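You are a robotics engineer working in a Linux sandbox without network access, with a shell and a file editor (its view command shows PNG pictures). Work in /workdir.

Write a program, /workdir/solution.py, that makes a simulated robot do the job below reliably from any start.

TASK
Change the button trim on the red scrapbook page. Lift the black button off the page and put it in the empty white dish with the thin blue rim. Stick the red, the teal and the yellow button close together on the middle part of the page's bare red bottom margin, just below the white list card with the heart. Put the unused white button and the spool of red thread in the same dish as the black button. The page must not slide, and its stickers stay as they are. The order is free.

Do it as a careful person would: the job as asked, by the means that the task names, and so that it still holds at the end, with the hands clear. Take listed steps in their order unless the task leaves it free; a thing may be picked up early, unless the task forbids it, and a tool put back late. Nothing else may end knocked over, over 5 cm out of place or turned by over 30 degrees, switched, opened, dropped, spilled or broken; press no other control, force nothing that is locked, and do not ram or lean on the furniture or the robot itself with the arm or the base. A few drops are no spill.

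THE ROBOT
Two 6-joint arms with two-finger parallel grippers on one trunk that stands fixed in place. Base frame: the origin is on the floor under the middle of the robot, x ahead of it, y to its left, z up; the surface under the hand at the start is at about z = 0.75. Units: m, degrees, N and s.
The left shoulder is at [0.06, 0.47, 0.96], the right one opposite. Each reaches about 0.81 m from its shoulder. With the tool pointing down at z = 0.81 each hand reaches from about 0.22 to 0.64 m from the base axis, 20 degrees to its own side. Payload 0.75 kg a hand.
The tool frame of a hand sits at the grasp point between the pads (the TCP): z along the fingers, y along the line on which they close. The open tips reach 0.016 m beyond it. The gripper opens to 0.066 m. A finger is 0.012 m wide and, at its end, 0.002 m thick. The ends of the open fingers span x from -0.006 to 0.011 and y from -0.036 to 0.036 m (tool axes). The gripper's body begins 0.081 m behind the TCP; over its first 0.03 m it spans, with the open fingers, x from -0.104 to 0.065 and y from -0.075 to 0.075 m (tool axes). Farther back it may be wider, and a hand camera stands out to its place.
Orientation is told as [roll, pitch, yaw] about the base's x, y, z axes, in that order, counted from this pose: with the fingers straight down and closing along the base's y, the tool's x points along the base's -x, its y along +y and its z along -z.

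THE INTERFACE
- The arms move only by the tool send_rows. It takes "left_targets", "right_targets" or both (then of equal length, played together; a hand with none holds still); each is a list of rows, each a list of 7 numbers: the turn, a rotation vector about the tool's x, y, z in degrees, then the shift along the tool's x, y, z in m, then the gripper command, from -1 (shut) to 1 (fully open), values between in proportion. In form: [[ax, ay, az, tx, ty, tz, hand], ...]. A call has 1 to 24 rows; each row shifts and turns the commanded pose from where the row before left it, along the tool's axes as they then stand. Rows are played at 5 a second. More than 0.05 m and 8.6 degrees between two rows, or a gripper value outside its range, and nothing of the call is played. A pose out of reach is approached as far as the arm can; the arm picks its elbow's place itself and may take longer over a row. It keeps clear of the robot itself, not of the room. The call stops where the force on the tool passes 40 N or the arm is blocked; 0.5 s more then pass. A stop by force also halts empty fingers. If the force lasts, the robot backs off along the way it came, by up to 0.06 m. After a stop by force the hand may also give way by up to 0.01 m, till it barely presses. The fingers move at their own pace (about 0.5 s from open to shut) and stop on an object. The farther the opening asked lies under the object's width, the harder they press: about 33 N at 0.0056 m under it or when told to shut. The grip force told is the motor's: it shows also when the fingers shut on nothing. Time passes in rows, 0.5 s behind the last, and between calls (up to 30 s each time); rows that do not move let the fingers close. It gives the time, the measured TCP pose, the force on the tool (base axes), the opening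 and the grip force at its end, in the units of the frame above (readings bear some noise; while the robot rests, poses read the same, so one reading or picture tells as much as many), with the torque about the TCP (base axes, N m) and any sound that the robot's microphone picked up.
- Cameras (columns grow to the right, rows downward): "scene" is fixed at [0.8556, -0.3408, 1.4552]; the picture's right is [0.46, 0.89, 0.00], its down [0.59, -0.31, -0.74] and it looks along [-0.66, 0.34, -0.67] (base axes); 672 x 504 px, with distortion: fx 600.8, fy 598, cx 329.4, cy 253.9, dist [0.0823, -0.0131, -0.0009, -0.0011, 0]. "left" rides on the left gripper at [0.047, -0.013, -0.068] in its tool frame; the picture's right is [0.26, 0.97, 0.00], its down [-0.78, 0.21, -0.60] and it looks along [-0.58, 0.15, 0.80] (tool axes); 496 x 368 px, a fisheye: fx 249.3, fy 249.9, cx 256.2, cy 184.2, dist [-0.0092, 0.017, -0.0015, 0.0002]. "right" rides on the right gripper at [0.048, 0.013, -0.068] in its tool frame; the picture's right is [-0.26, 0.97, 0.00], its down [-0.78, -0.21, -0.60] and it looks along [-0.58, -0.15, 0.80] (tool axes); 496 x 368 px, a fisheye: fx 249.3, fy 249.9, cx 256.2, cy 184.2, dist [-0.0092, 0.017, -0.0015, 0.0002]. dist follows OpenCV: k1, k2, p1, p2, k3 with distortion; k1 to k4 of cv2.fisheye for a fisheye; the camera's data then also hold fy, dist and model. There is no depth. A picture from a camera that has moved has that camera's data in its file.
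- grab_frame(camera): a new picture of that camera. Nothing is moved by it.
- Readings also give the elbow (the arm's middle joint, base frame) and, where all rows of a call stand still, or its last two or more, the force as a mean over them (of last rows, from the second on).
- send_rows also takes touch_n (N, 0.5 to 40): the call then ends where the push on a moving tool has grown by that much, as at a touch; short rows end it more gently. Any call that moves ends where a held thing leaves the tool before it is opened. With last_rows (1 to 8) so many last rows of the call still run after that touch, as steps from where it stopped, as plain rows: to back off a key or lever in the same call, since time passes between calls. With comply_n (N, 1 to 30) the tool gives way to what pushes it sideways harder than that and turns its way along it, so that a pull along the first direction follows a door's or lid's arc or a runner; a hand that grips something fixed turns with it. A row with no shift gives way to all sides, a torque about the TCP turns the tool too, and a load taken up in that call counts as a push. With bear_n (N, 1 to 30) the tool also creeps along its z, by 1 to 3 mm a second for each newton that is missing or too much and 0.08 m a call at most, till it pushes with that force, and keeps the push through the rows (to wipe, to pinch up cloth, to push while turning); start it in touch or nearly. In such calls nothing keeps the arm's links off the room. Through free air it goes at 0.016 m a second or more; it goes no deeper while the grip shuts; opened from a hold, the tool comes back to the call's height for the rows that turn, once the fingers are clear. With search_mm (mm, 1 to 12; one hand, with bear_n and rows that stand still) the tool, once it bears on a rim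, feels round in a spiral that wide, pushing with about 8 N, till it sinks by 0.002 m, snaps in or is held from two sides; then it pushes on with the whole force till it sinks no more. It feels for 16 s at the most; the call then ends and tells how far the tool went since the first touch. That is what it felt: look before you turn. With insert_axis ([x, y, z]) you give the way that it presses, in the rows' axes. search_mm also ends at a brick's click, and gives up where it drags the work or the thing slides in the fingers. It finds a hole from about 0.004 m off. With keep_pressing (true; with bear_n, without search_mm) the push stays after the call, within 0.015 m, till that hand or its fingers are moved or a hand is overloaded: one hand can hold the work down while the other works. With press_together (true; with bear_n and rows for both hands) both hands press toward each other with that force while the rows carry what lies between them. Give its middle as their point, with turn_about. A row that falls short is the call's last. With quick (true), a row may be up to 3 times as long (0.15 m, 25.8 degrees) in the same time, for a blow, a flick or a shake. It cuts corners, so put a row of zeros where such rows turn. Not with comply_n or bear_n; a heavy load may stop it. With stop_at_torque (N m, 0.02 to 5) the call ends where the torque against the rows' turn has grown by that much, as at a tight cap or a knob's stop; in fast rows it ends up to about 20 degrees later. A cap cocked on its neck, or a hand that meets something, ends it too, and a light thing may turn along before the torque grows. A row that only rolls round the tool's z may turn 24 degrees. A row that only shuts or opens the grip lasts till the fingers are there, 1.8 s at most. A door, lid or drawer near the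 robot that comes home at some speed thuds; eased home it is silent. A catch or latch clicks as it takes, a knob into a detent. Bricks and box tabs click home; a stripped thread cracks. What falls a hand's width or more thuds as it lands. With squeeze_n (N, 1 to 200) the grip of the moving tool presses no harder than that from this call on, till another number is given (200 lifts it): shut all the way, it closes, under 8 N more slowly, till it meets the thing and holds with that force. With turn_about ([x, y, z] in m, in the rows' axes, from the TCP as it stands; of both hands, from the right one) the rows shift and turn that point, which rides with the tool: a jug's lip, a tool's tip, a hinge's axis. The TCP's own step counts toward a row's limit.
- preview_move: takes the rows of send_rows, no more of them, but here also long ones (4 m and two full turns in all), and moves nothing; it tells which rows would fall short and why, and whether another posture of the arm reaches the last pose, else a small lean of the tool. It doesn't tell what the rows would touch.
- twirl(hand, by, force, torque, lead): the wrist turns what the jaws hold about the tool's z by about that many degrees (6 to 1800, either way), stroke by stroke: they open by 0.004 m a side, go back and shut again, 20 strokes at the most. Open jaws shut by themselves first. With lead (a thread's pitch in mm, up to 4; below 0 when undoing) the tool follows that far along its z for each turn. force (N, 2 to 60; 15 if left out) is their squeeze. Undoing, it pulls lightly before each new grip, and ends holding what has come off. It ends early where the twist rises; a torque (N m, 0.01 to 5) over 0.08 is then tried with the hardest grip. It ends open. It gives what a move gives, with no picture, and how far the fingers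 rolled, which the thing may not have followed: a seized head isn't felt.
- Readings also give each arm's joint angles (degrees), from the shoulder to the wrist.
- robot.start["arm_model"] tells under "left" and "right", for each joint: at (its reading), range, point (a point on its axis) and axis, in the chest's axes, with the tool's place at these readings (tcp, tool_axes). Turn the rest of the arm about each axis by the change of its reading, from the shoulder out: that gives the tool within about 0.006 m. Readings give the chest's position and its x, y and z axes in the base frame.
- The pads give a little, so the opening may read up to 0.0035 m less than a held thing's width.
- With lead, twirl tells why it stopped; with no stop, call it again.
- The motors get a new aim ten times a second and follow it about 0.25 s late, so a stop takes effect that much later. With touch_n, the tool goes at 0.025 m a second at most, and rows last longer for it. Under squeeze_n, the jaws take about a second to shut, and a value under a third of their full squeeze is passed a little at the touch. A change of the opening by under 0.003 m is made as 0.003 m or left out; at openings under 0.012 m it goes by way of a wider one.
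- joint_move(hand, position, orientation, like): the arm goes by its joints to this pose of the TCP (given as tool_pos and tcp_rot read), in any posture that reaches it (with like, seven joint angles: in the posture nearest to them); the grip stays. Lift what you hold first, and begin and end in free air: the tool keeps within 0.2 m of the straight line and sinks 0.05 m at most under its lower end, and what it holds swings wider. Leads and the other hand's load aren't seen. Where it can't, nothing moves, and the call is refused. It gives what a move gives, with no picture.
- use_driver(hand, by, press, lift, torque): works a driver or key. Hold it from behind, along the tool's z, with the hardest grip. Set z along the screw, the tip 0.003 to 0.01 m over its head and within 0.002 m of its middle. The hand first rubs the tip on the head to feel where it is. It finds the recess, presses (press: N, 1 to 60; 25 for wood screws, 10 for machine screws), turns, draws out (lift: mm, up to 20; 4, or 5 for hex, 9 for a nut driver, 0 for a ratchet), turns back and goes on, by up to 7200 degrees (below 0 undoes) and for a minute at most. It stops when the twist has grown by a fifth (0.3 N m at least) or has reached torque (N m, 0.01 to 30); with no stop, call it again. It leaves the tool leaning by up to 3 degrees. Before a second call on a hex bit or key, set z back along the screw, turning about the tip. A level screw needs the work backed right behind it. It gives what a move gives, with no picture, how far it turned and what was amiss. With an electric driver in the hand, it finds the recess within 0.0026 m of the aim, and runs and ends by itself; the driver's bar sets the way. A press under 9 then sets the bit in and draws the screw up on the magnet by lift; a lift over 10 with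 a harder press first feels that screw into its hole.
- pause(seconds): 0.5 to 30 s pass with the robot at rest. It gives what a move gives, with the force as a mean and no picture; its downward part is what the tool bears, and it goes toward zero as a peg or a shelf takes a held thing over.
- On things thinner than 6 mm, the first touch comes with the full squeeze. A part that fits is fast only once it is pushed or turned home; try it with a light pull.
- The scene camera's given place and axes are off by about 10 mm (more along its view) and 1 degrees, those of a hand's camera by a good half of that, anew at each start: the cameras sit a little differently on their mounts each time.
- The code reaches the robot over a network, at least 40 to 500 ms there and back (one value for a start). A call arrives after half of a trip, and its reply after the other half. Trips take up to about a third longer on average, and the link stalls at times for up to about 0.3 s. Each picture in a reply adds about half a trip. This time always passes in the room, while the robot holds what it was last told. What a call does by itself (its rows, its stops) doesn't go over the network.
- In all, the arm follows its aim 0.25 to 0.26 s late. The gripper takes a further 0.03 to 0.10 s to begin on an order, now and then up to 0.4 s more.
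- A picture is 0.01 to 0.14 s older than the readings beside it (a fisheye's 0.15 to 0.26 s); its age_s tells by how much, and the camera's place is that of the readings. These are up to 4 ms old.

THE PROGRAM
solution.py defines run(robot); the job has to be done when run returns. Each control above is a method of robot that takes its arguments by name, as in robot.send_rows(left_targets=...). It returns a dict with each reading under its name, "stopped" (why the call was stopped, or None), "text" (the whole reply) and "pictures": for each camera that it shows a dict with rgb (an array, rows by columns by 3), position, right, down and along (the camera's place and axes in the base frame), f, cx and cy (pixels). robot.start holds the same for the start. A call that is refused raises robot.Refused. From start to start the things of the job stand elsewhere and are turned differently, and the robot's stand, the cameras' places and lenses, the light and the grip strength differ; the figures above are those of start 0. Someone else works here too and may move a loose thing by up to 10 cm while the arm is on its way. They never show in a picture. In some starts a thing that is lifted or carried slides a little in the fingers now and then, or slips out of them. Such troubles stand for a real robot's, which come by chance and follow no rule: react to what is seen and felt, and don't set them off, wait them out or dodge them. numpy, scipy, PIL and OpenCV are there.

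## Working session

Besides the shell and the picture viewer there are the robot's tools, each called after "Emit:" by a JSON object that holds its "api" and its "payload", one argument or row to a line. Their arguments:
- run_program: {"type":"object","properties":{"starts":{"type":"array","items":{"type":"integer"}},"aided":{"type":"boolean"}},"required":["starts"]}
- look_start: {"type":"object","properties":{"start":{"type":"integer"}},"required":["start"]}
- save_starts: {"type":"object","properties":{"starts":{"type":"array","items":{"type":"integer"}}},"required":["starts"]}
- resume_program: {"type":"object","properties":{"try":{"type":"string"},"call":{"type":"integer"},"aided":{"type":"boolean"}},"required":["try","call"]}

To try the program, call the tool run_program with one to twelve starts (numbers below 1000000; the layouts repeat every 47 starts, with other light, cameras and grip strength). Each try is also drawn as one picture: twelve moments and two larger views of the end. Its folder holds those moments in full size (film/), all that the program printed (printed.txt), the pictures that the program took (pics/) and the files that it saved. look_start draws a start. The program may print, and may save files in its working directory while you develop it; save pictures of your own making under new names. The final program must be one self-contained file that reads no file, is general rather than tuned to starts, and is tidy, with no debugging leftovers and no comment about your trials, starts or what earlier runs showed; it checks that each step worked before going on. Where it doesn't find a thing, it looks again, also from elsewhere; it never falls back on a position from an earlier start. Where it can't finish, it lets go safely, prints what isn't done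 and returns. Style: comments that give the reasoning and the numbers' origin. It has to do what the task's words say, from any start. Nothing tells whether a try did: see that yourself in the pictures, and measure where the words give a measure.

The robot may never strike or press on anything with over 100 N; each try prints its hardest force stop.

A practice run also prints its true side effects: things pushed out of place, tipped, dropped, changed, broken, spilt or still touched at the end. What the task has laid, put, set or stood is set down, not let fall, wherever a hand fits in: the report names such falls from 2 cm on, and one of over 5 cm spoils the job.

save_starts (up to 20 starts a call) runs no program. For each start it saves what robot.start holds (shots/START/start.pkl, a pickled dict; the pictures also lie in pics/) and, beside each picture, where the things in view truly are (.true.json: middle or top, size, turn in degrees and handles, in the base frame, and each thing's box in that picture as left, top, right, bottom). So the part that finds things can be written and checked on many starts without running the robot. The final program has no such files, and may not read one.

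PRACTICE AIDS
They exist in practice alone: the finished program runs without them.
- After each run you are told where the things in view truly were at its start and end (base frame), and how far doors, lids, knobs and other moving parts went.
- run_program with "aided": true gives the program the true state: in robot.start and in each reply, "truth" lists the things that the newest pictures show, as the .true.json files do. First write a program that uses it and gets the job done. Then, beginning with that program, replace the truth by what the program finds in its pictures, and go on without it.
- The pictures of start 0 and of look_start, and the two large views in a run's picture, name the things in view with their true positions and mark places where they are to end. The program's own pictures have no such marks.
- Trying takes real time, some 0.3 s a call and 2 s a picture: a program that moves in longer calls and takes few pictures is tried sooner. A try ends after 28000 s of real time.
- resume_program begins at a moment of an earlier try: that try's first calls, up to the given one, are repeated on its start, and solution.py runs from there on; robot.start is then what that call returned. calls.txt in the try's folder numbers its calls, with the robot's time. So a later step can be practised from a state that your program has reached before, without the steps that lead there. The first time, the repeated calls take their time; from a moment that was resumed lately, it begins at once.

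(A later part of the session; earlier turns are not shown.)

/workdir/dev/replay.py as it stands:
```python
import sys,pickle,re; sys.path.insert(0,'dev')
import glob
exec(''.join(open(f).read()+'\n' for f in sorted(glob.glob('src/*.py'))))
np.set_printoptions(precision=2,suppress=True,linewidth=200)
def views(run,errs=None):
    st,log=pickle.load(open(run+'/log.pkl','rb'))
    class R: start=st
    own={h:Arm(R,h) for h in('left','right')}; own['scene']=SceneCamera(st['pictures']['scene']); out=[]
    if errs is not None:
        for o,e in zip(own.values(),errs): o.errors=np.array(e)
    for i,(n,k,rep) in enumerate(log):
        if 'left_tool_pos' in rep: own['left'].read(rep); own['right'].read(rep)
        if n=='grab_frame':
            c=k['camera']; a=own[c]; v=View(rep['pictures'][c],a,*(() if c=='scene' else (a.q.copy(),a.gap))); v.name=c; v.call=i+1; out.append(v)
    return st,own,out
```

Emit:
{"api": "run_program", "payload": {
  "starts": [1,2,13]
}}

```text
start 1: the program ran to its end; ended at 454 s after 302 calls; force stops 0; side effects: none; picture: runs/013_start1/film.png
truly, at the start (base frame, m): self-adhesive button middle [0.571, 0.075, 0.754], turned -70.0 degrees; bead dish middle [0.291, 0.061, 0.762], turned -79.0 degrees; self-adhesive button middle [0.368, 0.252, 0.753], turned 24.0 degrees; page bottom margin top [0.518, 0.055, 0.75], turned -95.0 degrees; self-adhesive button middle [0.384, 0.152, 0.753], turned 163.0 degrees; self-adhesive button middle [0.389, 0.013, 0.753], turned 47.0 degrees; self-adhesive button middle [0.389, -0.234, 0.753], turned -109.0 degrees; thread spool middle [0.328, -0.124, 0.771], turned -131.0 degrees; short piece of twine middle [0.591, 0.087, 0.753]; film strip paper middle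 [0.543, 0.34, 0.75], its own corners [[0.516, 0.348, 0.75], [0.527, 0.316, 0.75], [0.57, 0.331, 0.75], [0.56, 0.364, 0.75]], 100% lying open; heart sticker middle [0.603, 0.05, 0.752], turned -90.0 degrees; paper camera middle [0.543, 0.362, 0.752], its own corners [[0.525, 0.384, 0.752], [0.514, 0.358, 0.752], [0.561, 0.34, 0.752], [0.572, 0.365, 0.753]], 100% lying open; black paper offcut middle [0.516, 0.386, 0.75], its own corners [[0.475, 0.393, 0.75], [0.508, 0.351, 0.75], [0.554, 0.375, 0.75], [0.526, 0.427, 0.75]], 100% lying open; paper pennant middle [0.546, 0.367, 0.752], its own corners [[0.533, 0.367, 0.752], [0.533, 0.365, 0.752], [0.563, 0.355, 0.753], [0.554, 0.381, 0.752]], 100% lying open; paper label middle [0.519, 0.408, 0.752], its own corners [[0.519, 0.422, 0.752], [0.514, 0.395, 0.752], [0.519, 0.393, 0.752], [0.524, 0.421, 0.752]], 100% lying open; paper word strip middle [0.51, 0.414, 0.751], its own corners [[0.508, 0.428, 0.751], [0.507, 0.4, 0.751], [0.512, 0.399, 0.751], [0.513, 0.428, 0.751]], 100% lying open
truly, at the end (base frame, m): self-adhesive button middle [0.31, 0.075, 0.76], turned 168.0 degrees; bead dish middle [0.291, 0.061, 0.762], turned -79.0 degrees; self-adhesive button middle [0.523, 0.086, 0.753], turned 17.0 degrees; page bottom margin top [0.518, 0.054, 0.75], turned -95.0 degrees; self-adhesive button middle [0.517, 0.025, 0.753], turned -172.0 degrees; self-adhesive button middle [0.519, 0.055, 0.753], turned 64.0 degrees; self-adhesive button middle [0.306, 0.049, 0.761], turned -74.0 degrees; thread spool middle [0.279, 0.072, 0.779], turned -127.0 degrees; paper word strip middle [0.51, 0.414, 0.751], its own corners [[0.508, 0.428, 0.751], [0.507, 0.4, 0.751], [0.512, 0.399, 0.751], [0.513, 0.428, 0.751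]], 100% lying open; paper label middle [0.519, 0.408, 0.752], its own corners [[0.519, 0.422, 0.752], [0.514, 0.395, 0.752], [0.519, 0.393, 0.752], [0.524, 0.421, 0.752]], 100% lying open; black paper offcut middle [0.516, 0.386, 0.75], its own corners [[0.475, 0.393, 0.75], [0.508, 0.351, 0.75], [0.554, 0.375, 0.75], [0.526, 0.427, 0.75]], 100% lying open; starry paper card middle [0.538, 0.426, 0.751], its own corners [[0.517, 0.461, 0.751], [0.512, 0.386, 0.751], [0.56, 0.391, 0.752], [0.562, 0.466, 0.752]], 100% lying open; white tape roll middle [0.544, 0.418, 0.757], turned -90.0 degrees; seat ticket middle [0.542, 0.411, 0.752], its own corners [[0.53, 0.433, 0.752], [0.535, 0.386, 0.752], [0.552, 0.389, 0.752], [0.551, 0.436, 0.752]], 100% lying open; paper ticket middle [0.545, 0.419, 0.752], its own corners [[0.526, 0.427, 0.752], [0.545, 0.397, 0.752], [0.564, 0.41, 0.753], [0.544, 0.44, 0.752]], 100% lying open; paper camera middle [0.543, 0.362, 0.752], its own corners [[0.525, 0.384, 0.752], [0.514, 0.358, 0.752], [0.561, 0.34, 0.752], [0.572, 0.365, 0.753]], 100% lying open
the white button is not where it was
The job is done.

start 2: the program ran to its end; ended at 506 s after 313 calls; force stops 0; side effects: none; picture: runs/013_start2/film.png
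truly, at the start (base frame, m): self-adhesive button middle [0.621, 0.175, 0.754], turned -70.0 degrees; bead dish middle [0.423, 0.154, 0.762], turned 128.0 degrees; self-adhesive button middle [0.303, 0.302, 0.753], turned -128.0 degrees; page bottom margin top [0.568, 0.155, 0.75], turned -95.0 degrees; self-adhesive button middle [0.42, 0.271, 0.753], turned 102.0 degrees; self-adhesive button middle [0.434, -0.049, 0.753], turned 140.0 degrees; self-adhesive button middle [0.411, -0.181, 0.753], turned -29.0 degrees; thread spool middle [0.342, -0.065, 0.771], turned 34.0 degrees; film strip paper middle [0.593, 0.44, 0.75], its own corners [[0.566, 0.448, 0.75], [0.577, 0.416, 0.75], [0.62, 0.431, 0.75], [0.61, 0.464, 0.75]], 100% lying open; black paper offcut middle [0.566, 0.486, 0.75], its own corners [[0.525, 0.493, 0.75], [0.558, 0.451, 0.75], [0.604, 0.475, 0.75], [0.576, 0.527, 0.75]], 100% lying open; paper camera middle [0.593, 0.462, 0.752], its own corners [[0.575, 0.484, 0.752], [0.564, 0.458, 0.752], [0.611, 0.44, 0.752], [0.622, 0.465, 0.753]], 100% lying open; short piece of twine middle [0.641, 0.187, 0.753]; seat ticket middle [0.592, 0.511, 0.752], its own corners [[0.58, 0.533, 0.752], [0.585, 0.486, 0.752], [0.602, 0.489, 0.752], [0.601, 0.536, 0.752]], 100% lying open; white tape roll middle [0.594, 0.518, 0.757], turned -90.0 degrees; round paper tag middle [0.627, 0.479, 0.753], its own corners [[0.607, 0.498, 0.752], [0.607, 0.458, 0.753], [0.647, 0.46, 0.754], [0.647, 0.501, 0.753]], 100% lying open; heart sticker middle [0.653, 0.15, 0.752], turned -90.0 degrees
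truly, at the end (base frame, m): self-adhesive button middle [0.441, 0.169, 0.76], turned 166.0 degrees; bead dish middle [0.423, 0.154, 0.762], turned 128.0 degrees; self-adhesive button middle [0.571, 0.187, 0.753], turned -105.0 degrees; page bottom margin top [0.568, 0.155, 0.75], turned -95.0 degrees; self-adhesive button middle [0.569, 0.125, 0.753], turned 114.0 degrees; self-adhesive button middle [0.571, 0.156, 0.753], turned 150.0 degrees; self-adhesive button middle [0.437, 0.14, 0.761], turned -16.0 degrees; thread spool middle [0.409, 0.161, 0.779], turned 48.0 degrees; card strip middle [0.58, -0.465, 0.75], turned -93.0 degrees
the red button is not where it was
The job is done.

start 13: the program ran to its end; ended at 509 s after 285 calls; force stops 0; side effects: none; picture: runs/013_start13/film.png
truly, at the start (base frame, m): self-adhesive button middle [0.571, 0.075, 0.754], turned -70.0 degrees; bead dish middle [0.269, 0.061, 0.762], turned 22.0 degrees; self-adhesive button middle [0.216, 0.173, 0.753], turned 86.0 degrees; page bottom margin top [0.518, 0.054, 0.75], turned -95.0 degrees; self-adhesive button middle [0.381, 0.137, 0.753], turned 106.0 degrees; self-adhesive button middle [0.394, -0.068, 0.753], turned -149.0 degrees; self-adhesive button middle [0.422, -0.192, 0.753], turned -87.0 degrees; thread spool middle [0.21, -0.134, 0.771], turned 163.0 degrees; short piece of twine middle [0.591, 0.087, 0.753]; ticket booth sticker middle [0.633, -0.081, 0.756], turned -90.0 degrees; film strip paper middle [0.543, 0.34, 0.75], its own corners [[0.516, 0.348, 0.75], [0.527, 0.316, 0.75], [0.57, 0.331, 0.75], [0.56, 0.363, 0.75]], 100% lying open; heart sticker middle [0.603, 0.05, 0.752], turned -90.0 degrees; long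 piece of twine middle [0.628, -0.031, 0.755]; paper camera middle [0.543, 0.362, 0.752], its own corners [[0.525, 0.384, 0.752], [0.514, 0.358, 0.752], [0.561, 0.339, 0.752], [0.572, 0.365, 0.753]], 100% lying open; black paper offcut middle [0.516, 0.386, 0.75], its own corners [[0.475, 0.392, 0.75], [0.508, 0.351, 0.75], [0.554, 0.375, 0.75], [0.526, 0.427, 0.75]], 100% lying open; scrapbook page middle [0.646, 0.03, 0.752], turned -95.0 degrees
truly, at the end (base frame, m): self-adhesive button middle [0.285, 0.077, 0.76], turned 157.0 degrees; bead dish middle [0.269, 0.061, 0.762], turned 22.0 degrees; self-adhesive button middle [0.521, 0.085, 0.753], turned 133.0 degrees; page bottom margin top [0.517, 0.055, 0.75], turned -95.0 degrees; self-adhesive button middle [0.516, 0.028, 0.753], turned 132.0 degrees; self-adhesive button middle [0.519, 0.057, 0.753], turned -141.0 degrees; self-adhesive button middle [0.285, 0.049, 0.761], turned -46.0 degrees; thread spool middle [0.254, 0.068, 0.779], turned 110.0 degrees; film strip paper middle [0.543, 0.34, 0.75], its own corners [[0.516, 0.348, 0.75], [0.527, 0.316, 0.75], [0.57, 0.331, 0.75], [0.56, 0.363, 0.75]], 100% lying open; card strip middle [0.53, -0.565, 0.75], turned -93.0 degrees
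The job is done.
```

```bash
cd /workdir; for s in 1 2 13; do echo == $s; python dev/slide.py runs/013_start$s; done; cut -c1-150 runs/013_start1/out.txt | grep -v "locate\|centre"
```

```text
== 1
  41 follow<rise<take       tip d[-1.5  3.2 15.4] z768.0 lag [0.03 2.35 0.66] page d[-0.16  0.13  0.01] n400 total [-0.08  0.02  0.01]
 126 follow<rise<stick      tip d[-0.3  2.5 28.9] z783.6 lag [-0.03  2.09  0.36] page d[ 0.2  -0.06 -0.01] n400 total [ 0.14 -0.09 -0.01]
 157 press<stick<deliver    tip d[ -2.9   0.6 -13. ] z755.0 lag [-0.29 -1.3   0.86] page d[ 0.04 -0.17  0.01] n400 total [ 0.19 -0.22 -0.01]
 158 follow<rise<stick      tip d[-0.9  0.5 27.2] z782.2 lag [-0.25  2.3   1.01] page d[ 0.5  -0.35 -0.02] n400 total [ 0.69 -0.57 -0.02]
total [ 0.74 -0.59 -0.02]
== 2
 186 press<stick<deliver    tip d[-2.1 -3.4 -8.9] z755.3 lag [ 0.35 -1.31  0.97] page d[ 0.16 -0.01 -0.02] n400 total [ 0.16  0.09 -0.04]
 187 follow<rise<stick      tip d[-0.4  2.  26.2] z781.5 lag [0.32 2.08 0.78] page d[ 0.17  0.06 -0.02] n400 total [ 0.32  0.15 -0.06]
total [ 0.32  0.15 -0.06]
== 13
 118 press<stick<deliver    tip d[-1.3  2.  -9.4] z755.0 lag [-0.03 -1.46  0.16] page d[-0.28  0.77 -0.1 ] n400 total [-0.29  0.77 -0.1 ]
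total [-0.25  0.75 -0.11]
  28    55 ERR [[0.139, 0.01, 0.256, 1.69, 1.416, -2.651, 1.266, 3.244, 10.974, 0.265, 0.227, -0.412], [1.134, -0.472, -0.577, -1.111, -1.211, 2.373, 
  28    55   page 0.89 [645.6  39.2] 265.8
  28    55 PLAN black button left tilt 32 relay None
  36   106   aim miss 0.8 h 15.1 q [-43.  25.  52.  26.  36. 130.]
  39   112   sink -2.2 tip [570.2  83.2 752.6]
  44   119   aim miss 0.7 h 11.4 q [-43.  25.  53.  27.  35. 130.]
  47   124   sink -0.4 tip [569.6  83.5 754.4]
  49   126   grip 0.0 -> 21.9 tip [569.1  83.6 754.1]
  50   129 TOOK black button hold [-1.3 -0.   2.1]
  57   147   aim miss 0.6 h 12.3 q [-44.  42.  84. -42.  53. -61.]
  61   153   sink -0.1 tip [308.5  79.3 769.7]
  62   154   grip 29.3 -> 28.8 tip [308.6  79.3 769.7]
  64   156 PUT black button at [307.8  79.5] uv [ -15.6 -339.8] dish [18.8 14.5]
  64   156 PLAN white button right tilt 32 relay None
  67   165 PRINT the white button is not where it was
  70   170 PLAN white button right tilt 32 relay None
  75   176   aim miss 0.4 h 14.7 q [30. 46. 96. 55. 36. 74.]
  79   182   sink -0.1 tip [ 407.1 -148.6  752.4]
  81   184   grip 0.0 -> 28.8 tip [ 407.1 -148.6  752.4]
  82   186 TOOK white button hold [-1.5  0.   1.8]
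  87   192   aim miss 0.8 h 10.5 q [53. 30. 59. 39. 56. 86.]
  90   197   sink -2.2 tip [308.9  51.4 767.9]
  91   198   grip 36.3 -> 35.9 tip [309.   51.6 768. ]
  93   201 PUT white button at [304.   52.7] uv [  11.4 -341.6] dish [ 15.  -12.3]
  93   201 PLAN yellow button left tilt 32 relay None
  99   216   aim miss 0.1 h 12.9 q [-46.  36.  76. -45.  32. -97.]
 102   221   sink -0.9 tip [386.2  19.2 751.6]
 104   222   grip 0.0 -> 26.9 tip [386.2  19.  751.5]
 105   224 TOOK yellow button hold [0.2 0.  1.9]
 107   227   page 0.75 [645.   37.8] 265.4
 114   236   aim miss 0.7 h 5.1 q [ -35.   28.   60.  -37.   36. -111.]
 118   242   sink -0.2 tip [516.1  62.8 754.1]
 119   243   grip 34.3 -> 34.0 tip [515.7  62.  754.4]
 121   246 PUT yellow button at [516.1  61.6] uv [ -13.3 -130.3] dish [227.1  -3.4]
 124   251   aim miss 1.5 h 10.8 q [ -35.   28.   60.  -37.   38. -110.]
 125   255   press dz -1.1 tip [515.5  63.9 754.7]
 127   260   grip 37.0 -> 37.0 tip [515.   66.6 784.7]
 128   260 STUCK yellow button at [516.5  61.6] uv [ -13.3 -129.9]
 128   260 PLAN red button left tilt 35 relay None
 134   270   aim miss 0.2 h 16.8 q [-19.  57. 118. -71.  30. -46.]
 138   276   sink 0.0 tip [362.7 257.  752.5]
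 140   278   grip 0.0 -> 23.9 tip [362.8 257.  752.5]
 141   280 TOOK red button hold [-1.5  0.1  2. ]
 143   284   page 0.85 [645.1  38. ] 265.6
 147   290   aim miss 0.4 h 8.6 q [-29.  25.  55. -43.  51. -87.]
 150   294   sink -1.9 tip [520.2  93.  753.5]
 151   296   grip 31.3 -> 30.8 tip [520.2  93.2 753.4]
 153   298 PUT red button at [520.3  92.7] uv [ -45.  -128.7] dish [231.3  27.7]
 156   303   aim miss 1.1 h 12.2 q [-30.  25.  53. -39.  52. -91.]
 157   307   press dz -0.8 tip [519.3  91.5 755. ]
 159   312   grip 34.0 -> 34.0 tip [517.6  92.3 782.4]
 160   312 STUCK red button at [520.7  92.1] uv [ -44.4 -128.2]
 160   312 PLAN teal button left tilt 32 relay None
 168   324   aim miss 0.4 h 16.9 q [-32.  48.  99. -56.  33. -68.]
 175   335   sink 2.7 tip [385.8 156.3 755.2]
 181   344   aim miss 0.5 h 11.8 q [-32.  48. 100. -56.  32. -67.]
 184   348   sink -0.3 tip [382.  157.1 752.2]
 186   350   grip 0.0 -> 21.9 tip [380.7 157.1 752.1]
 187   352 TOOK teal button hold [-1.1  0.   1.8]
 189   355   page 0.68 [646.   37.9] 265.5
 192   359   aim miss 0.6 h 8.1 q [ -38.   26.   56.  -32.   34. -123.]
 195   364   sink -0.6 tip [515.8  31.3 754.4]
 196   365   grip 29.3 -> 29.0 tip [515.7  31.2 754.4]
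 198   368 PUT teal button at [516.   31.6] uv [  16.3 -129.2] dish [228.  -32.4]
 201   373   aim miss 1.4 h 10.1 q [ -38.   26.   55.  -32.   35. -123.]
 202   377   press dz -0.5 tip [515.3  32.8 755.3]
 204   382   grip 32.0 -> 32.0 tip [516.1  32.7 786.5]
 205   382 STUCK teal button at [516.   31.6] uv [  16.3 -129.2]
 205   382 PLAN spool right tilt 32 relay None
 211   397   aim miss 0.6 h 11.0 q [ 40.  52. 104.  55.  33.  73.]
 218   407   sink -1.1 tip [ 327.2 -115.4  766.9]
 220   409   grip 0.0 -> 22.8 tip [ 327.2 -115.   767.1]
 221   412 TOOK spool hold [-12.7  -0.2  12.4]
 226   418   aim miss 1.3 h 13.8 q [ 60.  36.  69.  38.  38. 108.]
 233   427   sink 1.8 tip [277.1  79.3 776.5]
 234   428   grip 42.0 -> 41.6 tip [276.9  79.6 776.6]
 236   432 PUT spool at [277.3  75.4] uv [  -8.7 -370.5] dish [-10.7  11.4]
 243   454 PRINT The job is done.
 243   454 END cpu 40
```

View /workdir/runs/013_start1/film.png

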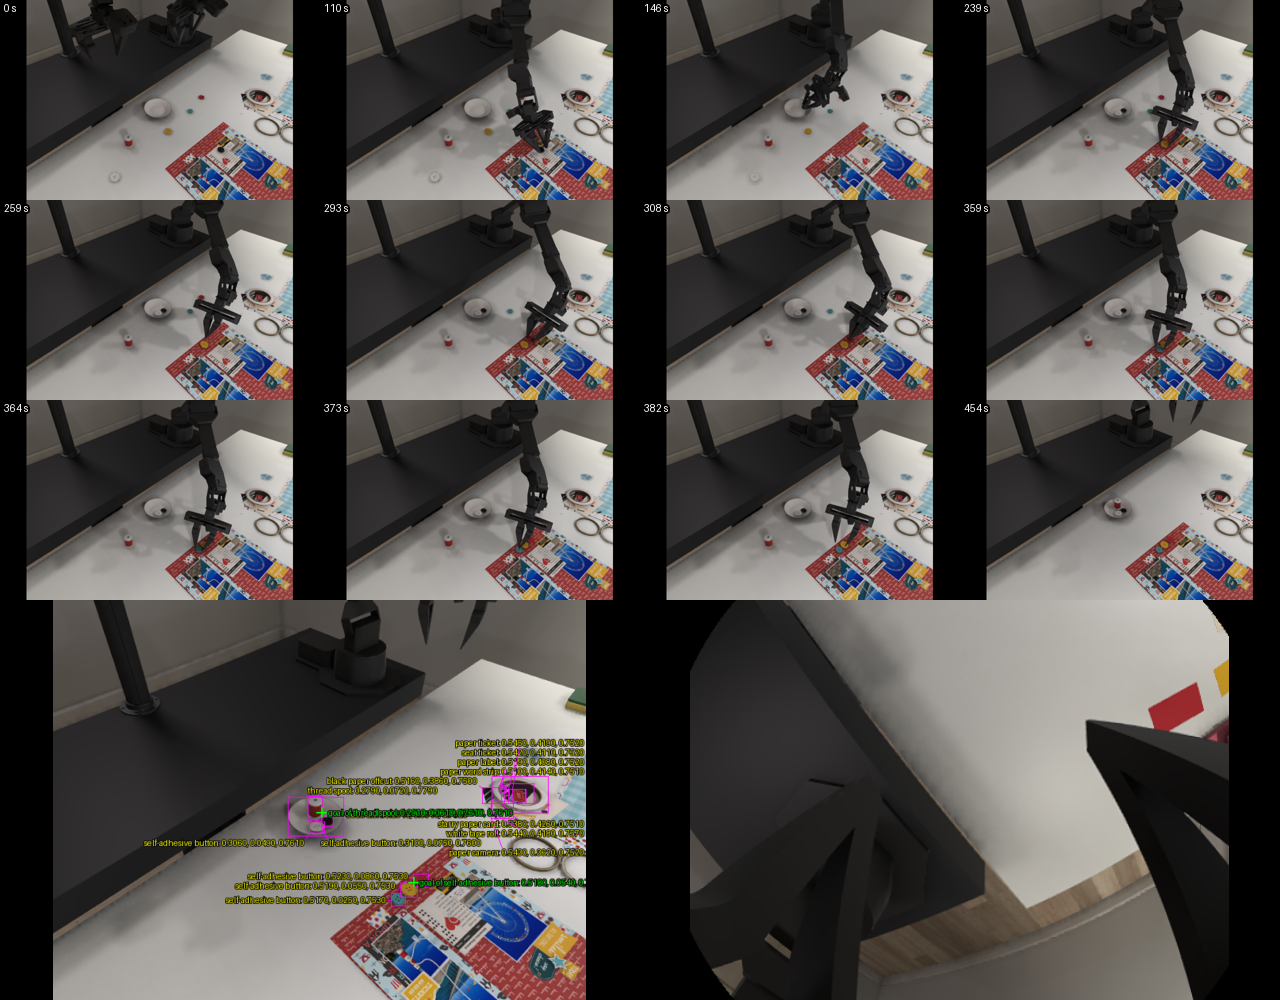

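```bash
cd /workdir && ls runs/013_start2 runs/013_start2/film | head -40; cut -c1-150 runs/013_start2/out.txt | grep  "PLAN\|PRINT\|STOP\|PUT\|STUCK"; tail -32 runs/013_start2/out.txt | cut -c1-150; cat src/*.py dev/dbg.py > solution.py
```

```text
runs/013_start2:
calls.txt
film
film.png
log.pkl
out.txt
pics
printed.txt
solution.py
spy.pkl

runs/013_start2/film:
00_0s.png
01_109s.png
02_188s.png
03_295s.png
04_352s.png
05_366s.png
06_385s.png
07_419s.png
08_426s.png
09_437s.png
10_447s.png
11_506s.png
  29    62 PLAN black button left tilt 32 relay None
  61   156 PUT black button at [444.8 166.1] uv [ -15.8 -258.4] dish [17.8 15.1]
  61   156 PLAN white button right tilt 32 relay [0.37 0.03]
  89   203 PUT white button at [371.8  29.6] uv [ 126.8 -318.7] dish [ -55.2 -121.4]
  89   203 PLAN white button left tilt 32 relay None
 116   250 PUT white button at [440.4 137.3] uv [  13.3 -260.2] dish [ 15.4 -13.7]
 116   250 PLAN yellow button left tilt 32 relay None
 138   289 PUT yellow button at [574.2 151.2] uv [ -13.1 -127.9] dish [149.2   0.2]
 146   306 STUCK yellow button at [574.4 151.6] uv [ -13.5 -127.7]
 146   306 PLAN red button left tilt 32 relay None
 148   312 PRINT the red button is not where it was
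 151   318 PLAN red button left tilt 32 relay None
 181   368 PUT red button at [574.  182.7] uv [ -46. -131.] dish [146.   32.7]
 189   386 STUCK red button at [574.4 182.7] uv [ -46.  -130.6]
 189   386 PLAN teal button left tilt 32 relay None
 214   431 PUT teal button at [572.3 121.1] uv [  17.2 -127.3] dish [144.3 -28.9]
 222   448 STUCK teal button at [572.3 120.9] uv [  17.3 -127.3]
 222   448 PLAN spool left tilt 32 relay None
 250   495 PUT spool at [412.7 157.8] uv [  -4.2 -289.6] dish [-13.3   5.8]
 254   505 PRINT The job is done.
 229   461   aim miss 0.6 h 11.0 q [ -55.   30.   60.  -33.   42. -113.]
 232   466   sink -0.9 tip [344.8 -72.3 767.1]
 233   466   centre spool d[ 0.  -0.2] 0.82
 234   468   grip 0.0 -> 23.1 tip [344.9 -72.3 767.2]
 235   471 TOOK spool hold [-12.9   0.   12.3]
 237   475   locate dish [425. 151.] 0.83 n1
 237   475   locate dish [426. 152.] 0.76 n1
 239   478   locate dish [425. 151.] 0.87 n1
 239   478   centre spool d[-0.2  1. ] 0.82
 240   480   aim miss 1.2 h 17.6 q [-31.  50.  98. -52.  33. -80.]
 247   490   sink 1.0 tip [413.4 153.6 775.8]
 248   491   grip 42.0 -> 42.0 tip [413.2 153.  775.5]
 250   495   locate dish [426. 152.] 0.94 n1
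 250   495   locate spool [412.9 158. ] 0.95 n1
 250   495   locate spool [412.9 158. ] 0.95 n1
 250   495   centre spool d[-0.2 -0.2] 0.88
 250   495 PUT spool at [412.7 157.8] uv [  -4.2 -289.6] dish [-13.3   5.8]
 252   498   locate dish [425. 151.] 0.94 n1
 252   498   locate spool [411.7 158.8] 0.95 n1
 252   498   centre spool d[ 1.2 -0.4] 0.84
 252   498   locate black button [445.3 166.6] 0.93 n1
 252   498   centre black button d[-0.5  0.1] 0.84
 252   498   locate white button [439.4 136.3] 0.71 n1
 252   498   centre white button d[0.8 1.8] 0.92
 252   498   locate red button [579.9 180.2] 0.24 n1
 252   498   centre red button d[-0.5  0.3] 0.58
 252   498   locate teal button [570.8 121.4] 0.71 n1
 252   498   centre teal button d[0.3 0.3] 0.84
 252   498   locate yellow button [572.4 151.6] 0.71 n1
 252   498   centre yellow button d[1.  0.4] 0.88
 254   505 PRINT The job is done.
 254   505 END cpu 41
```

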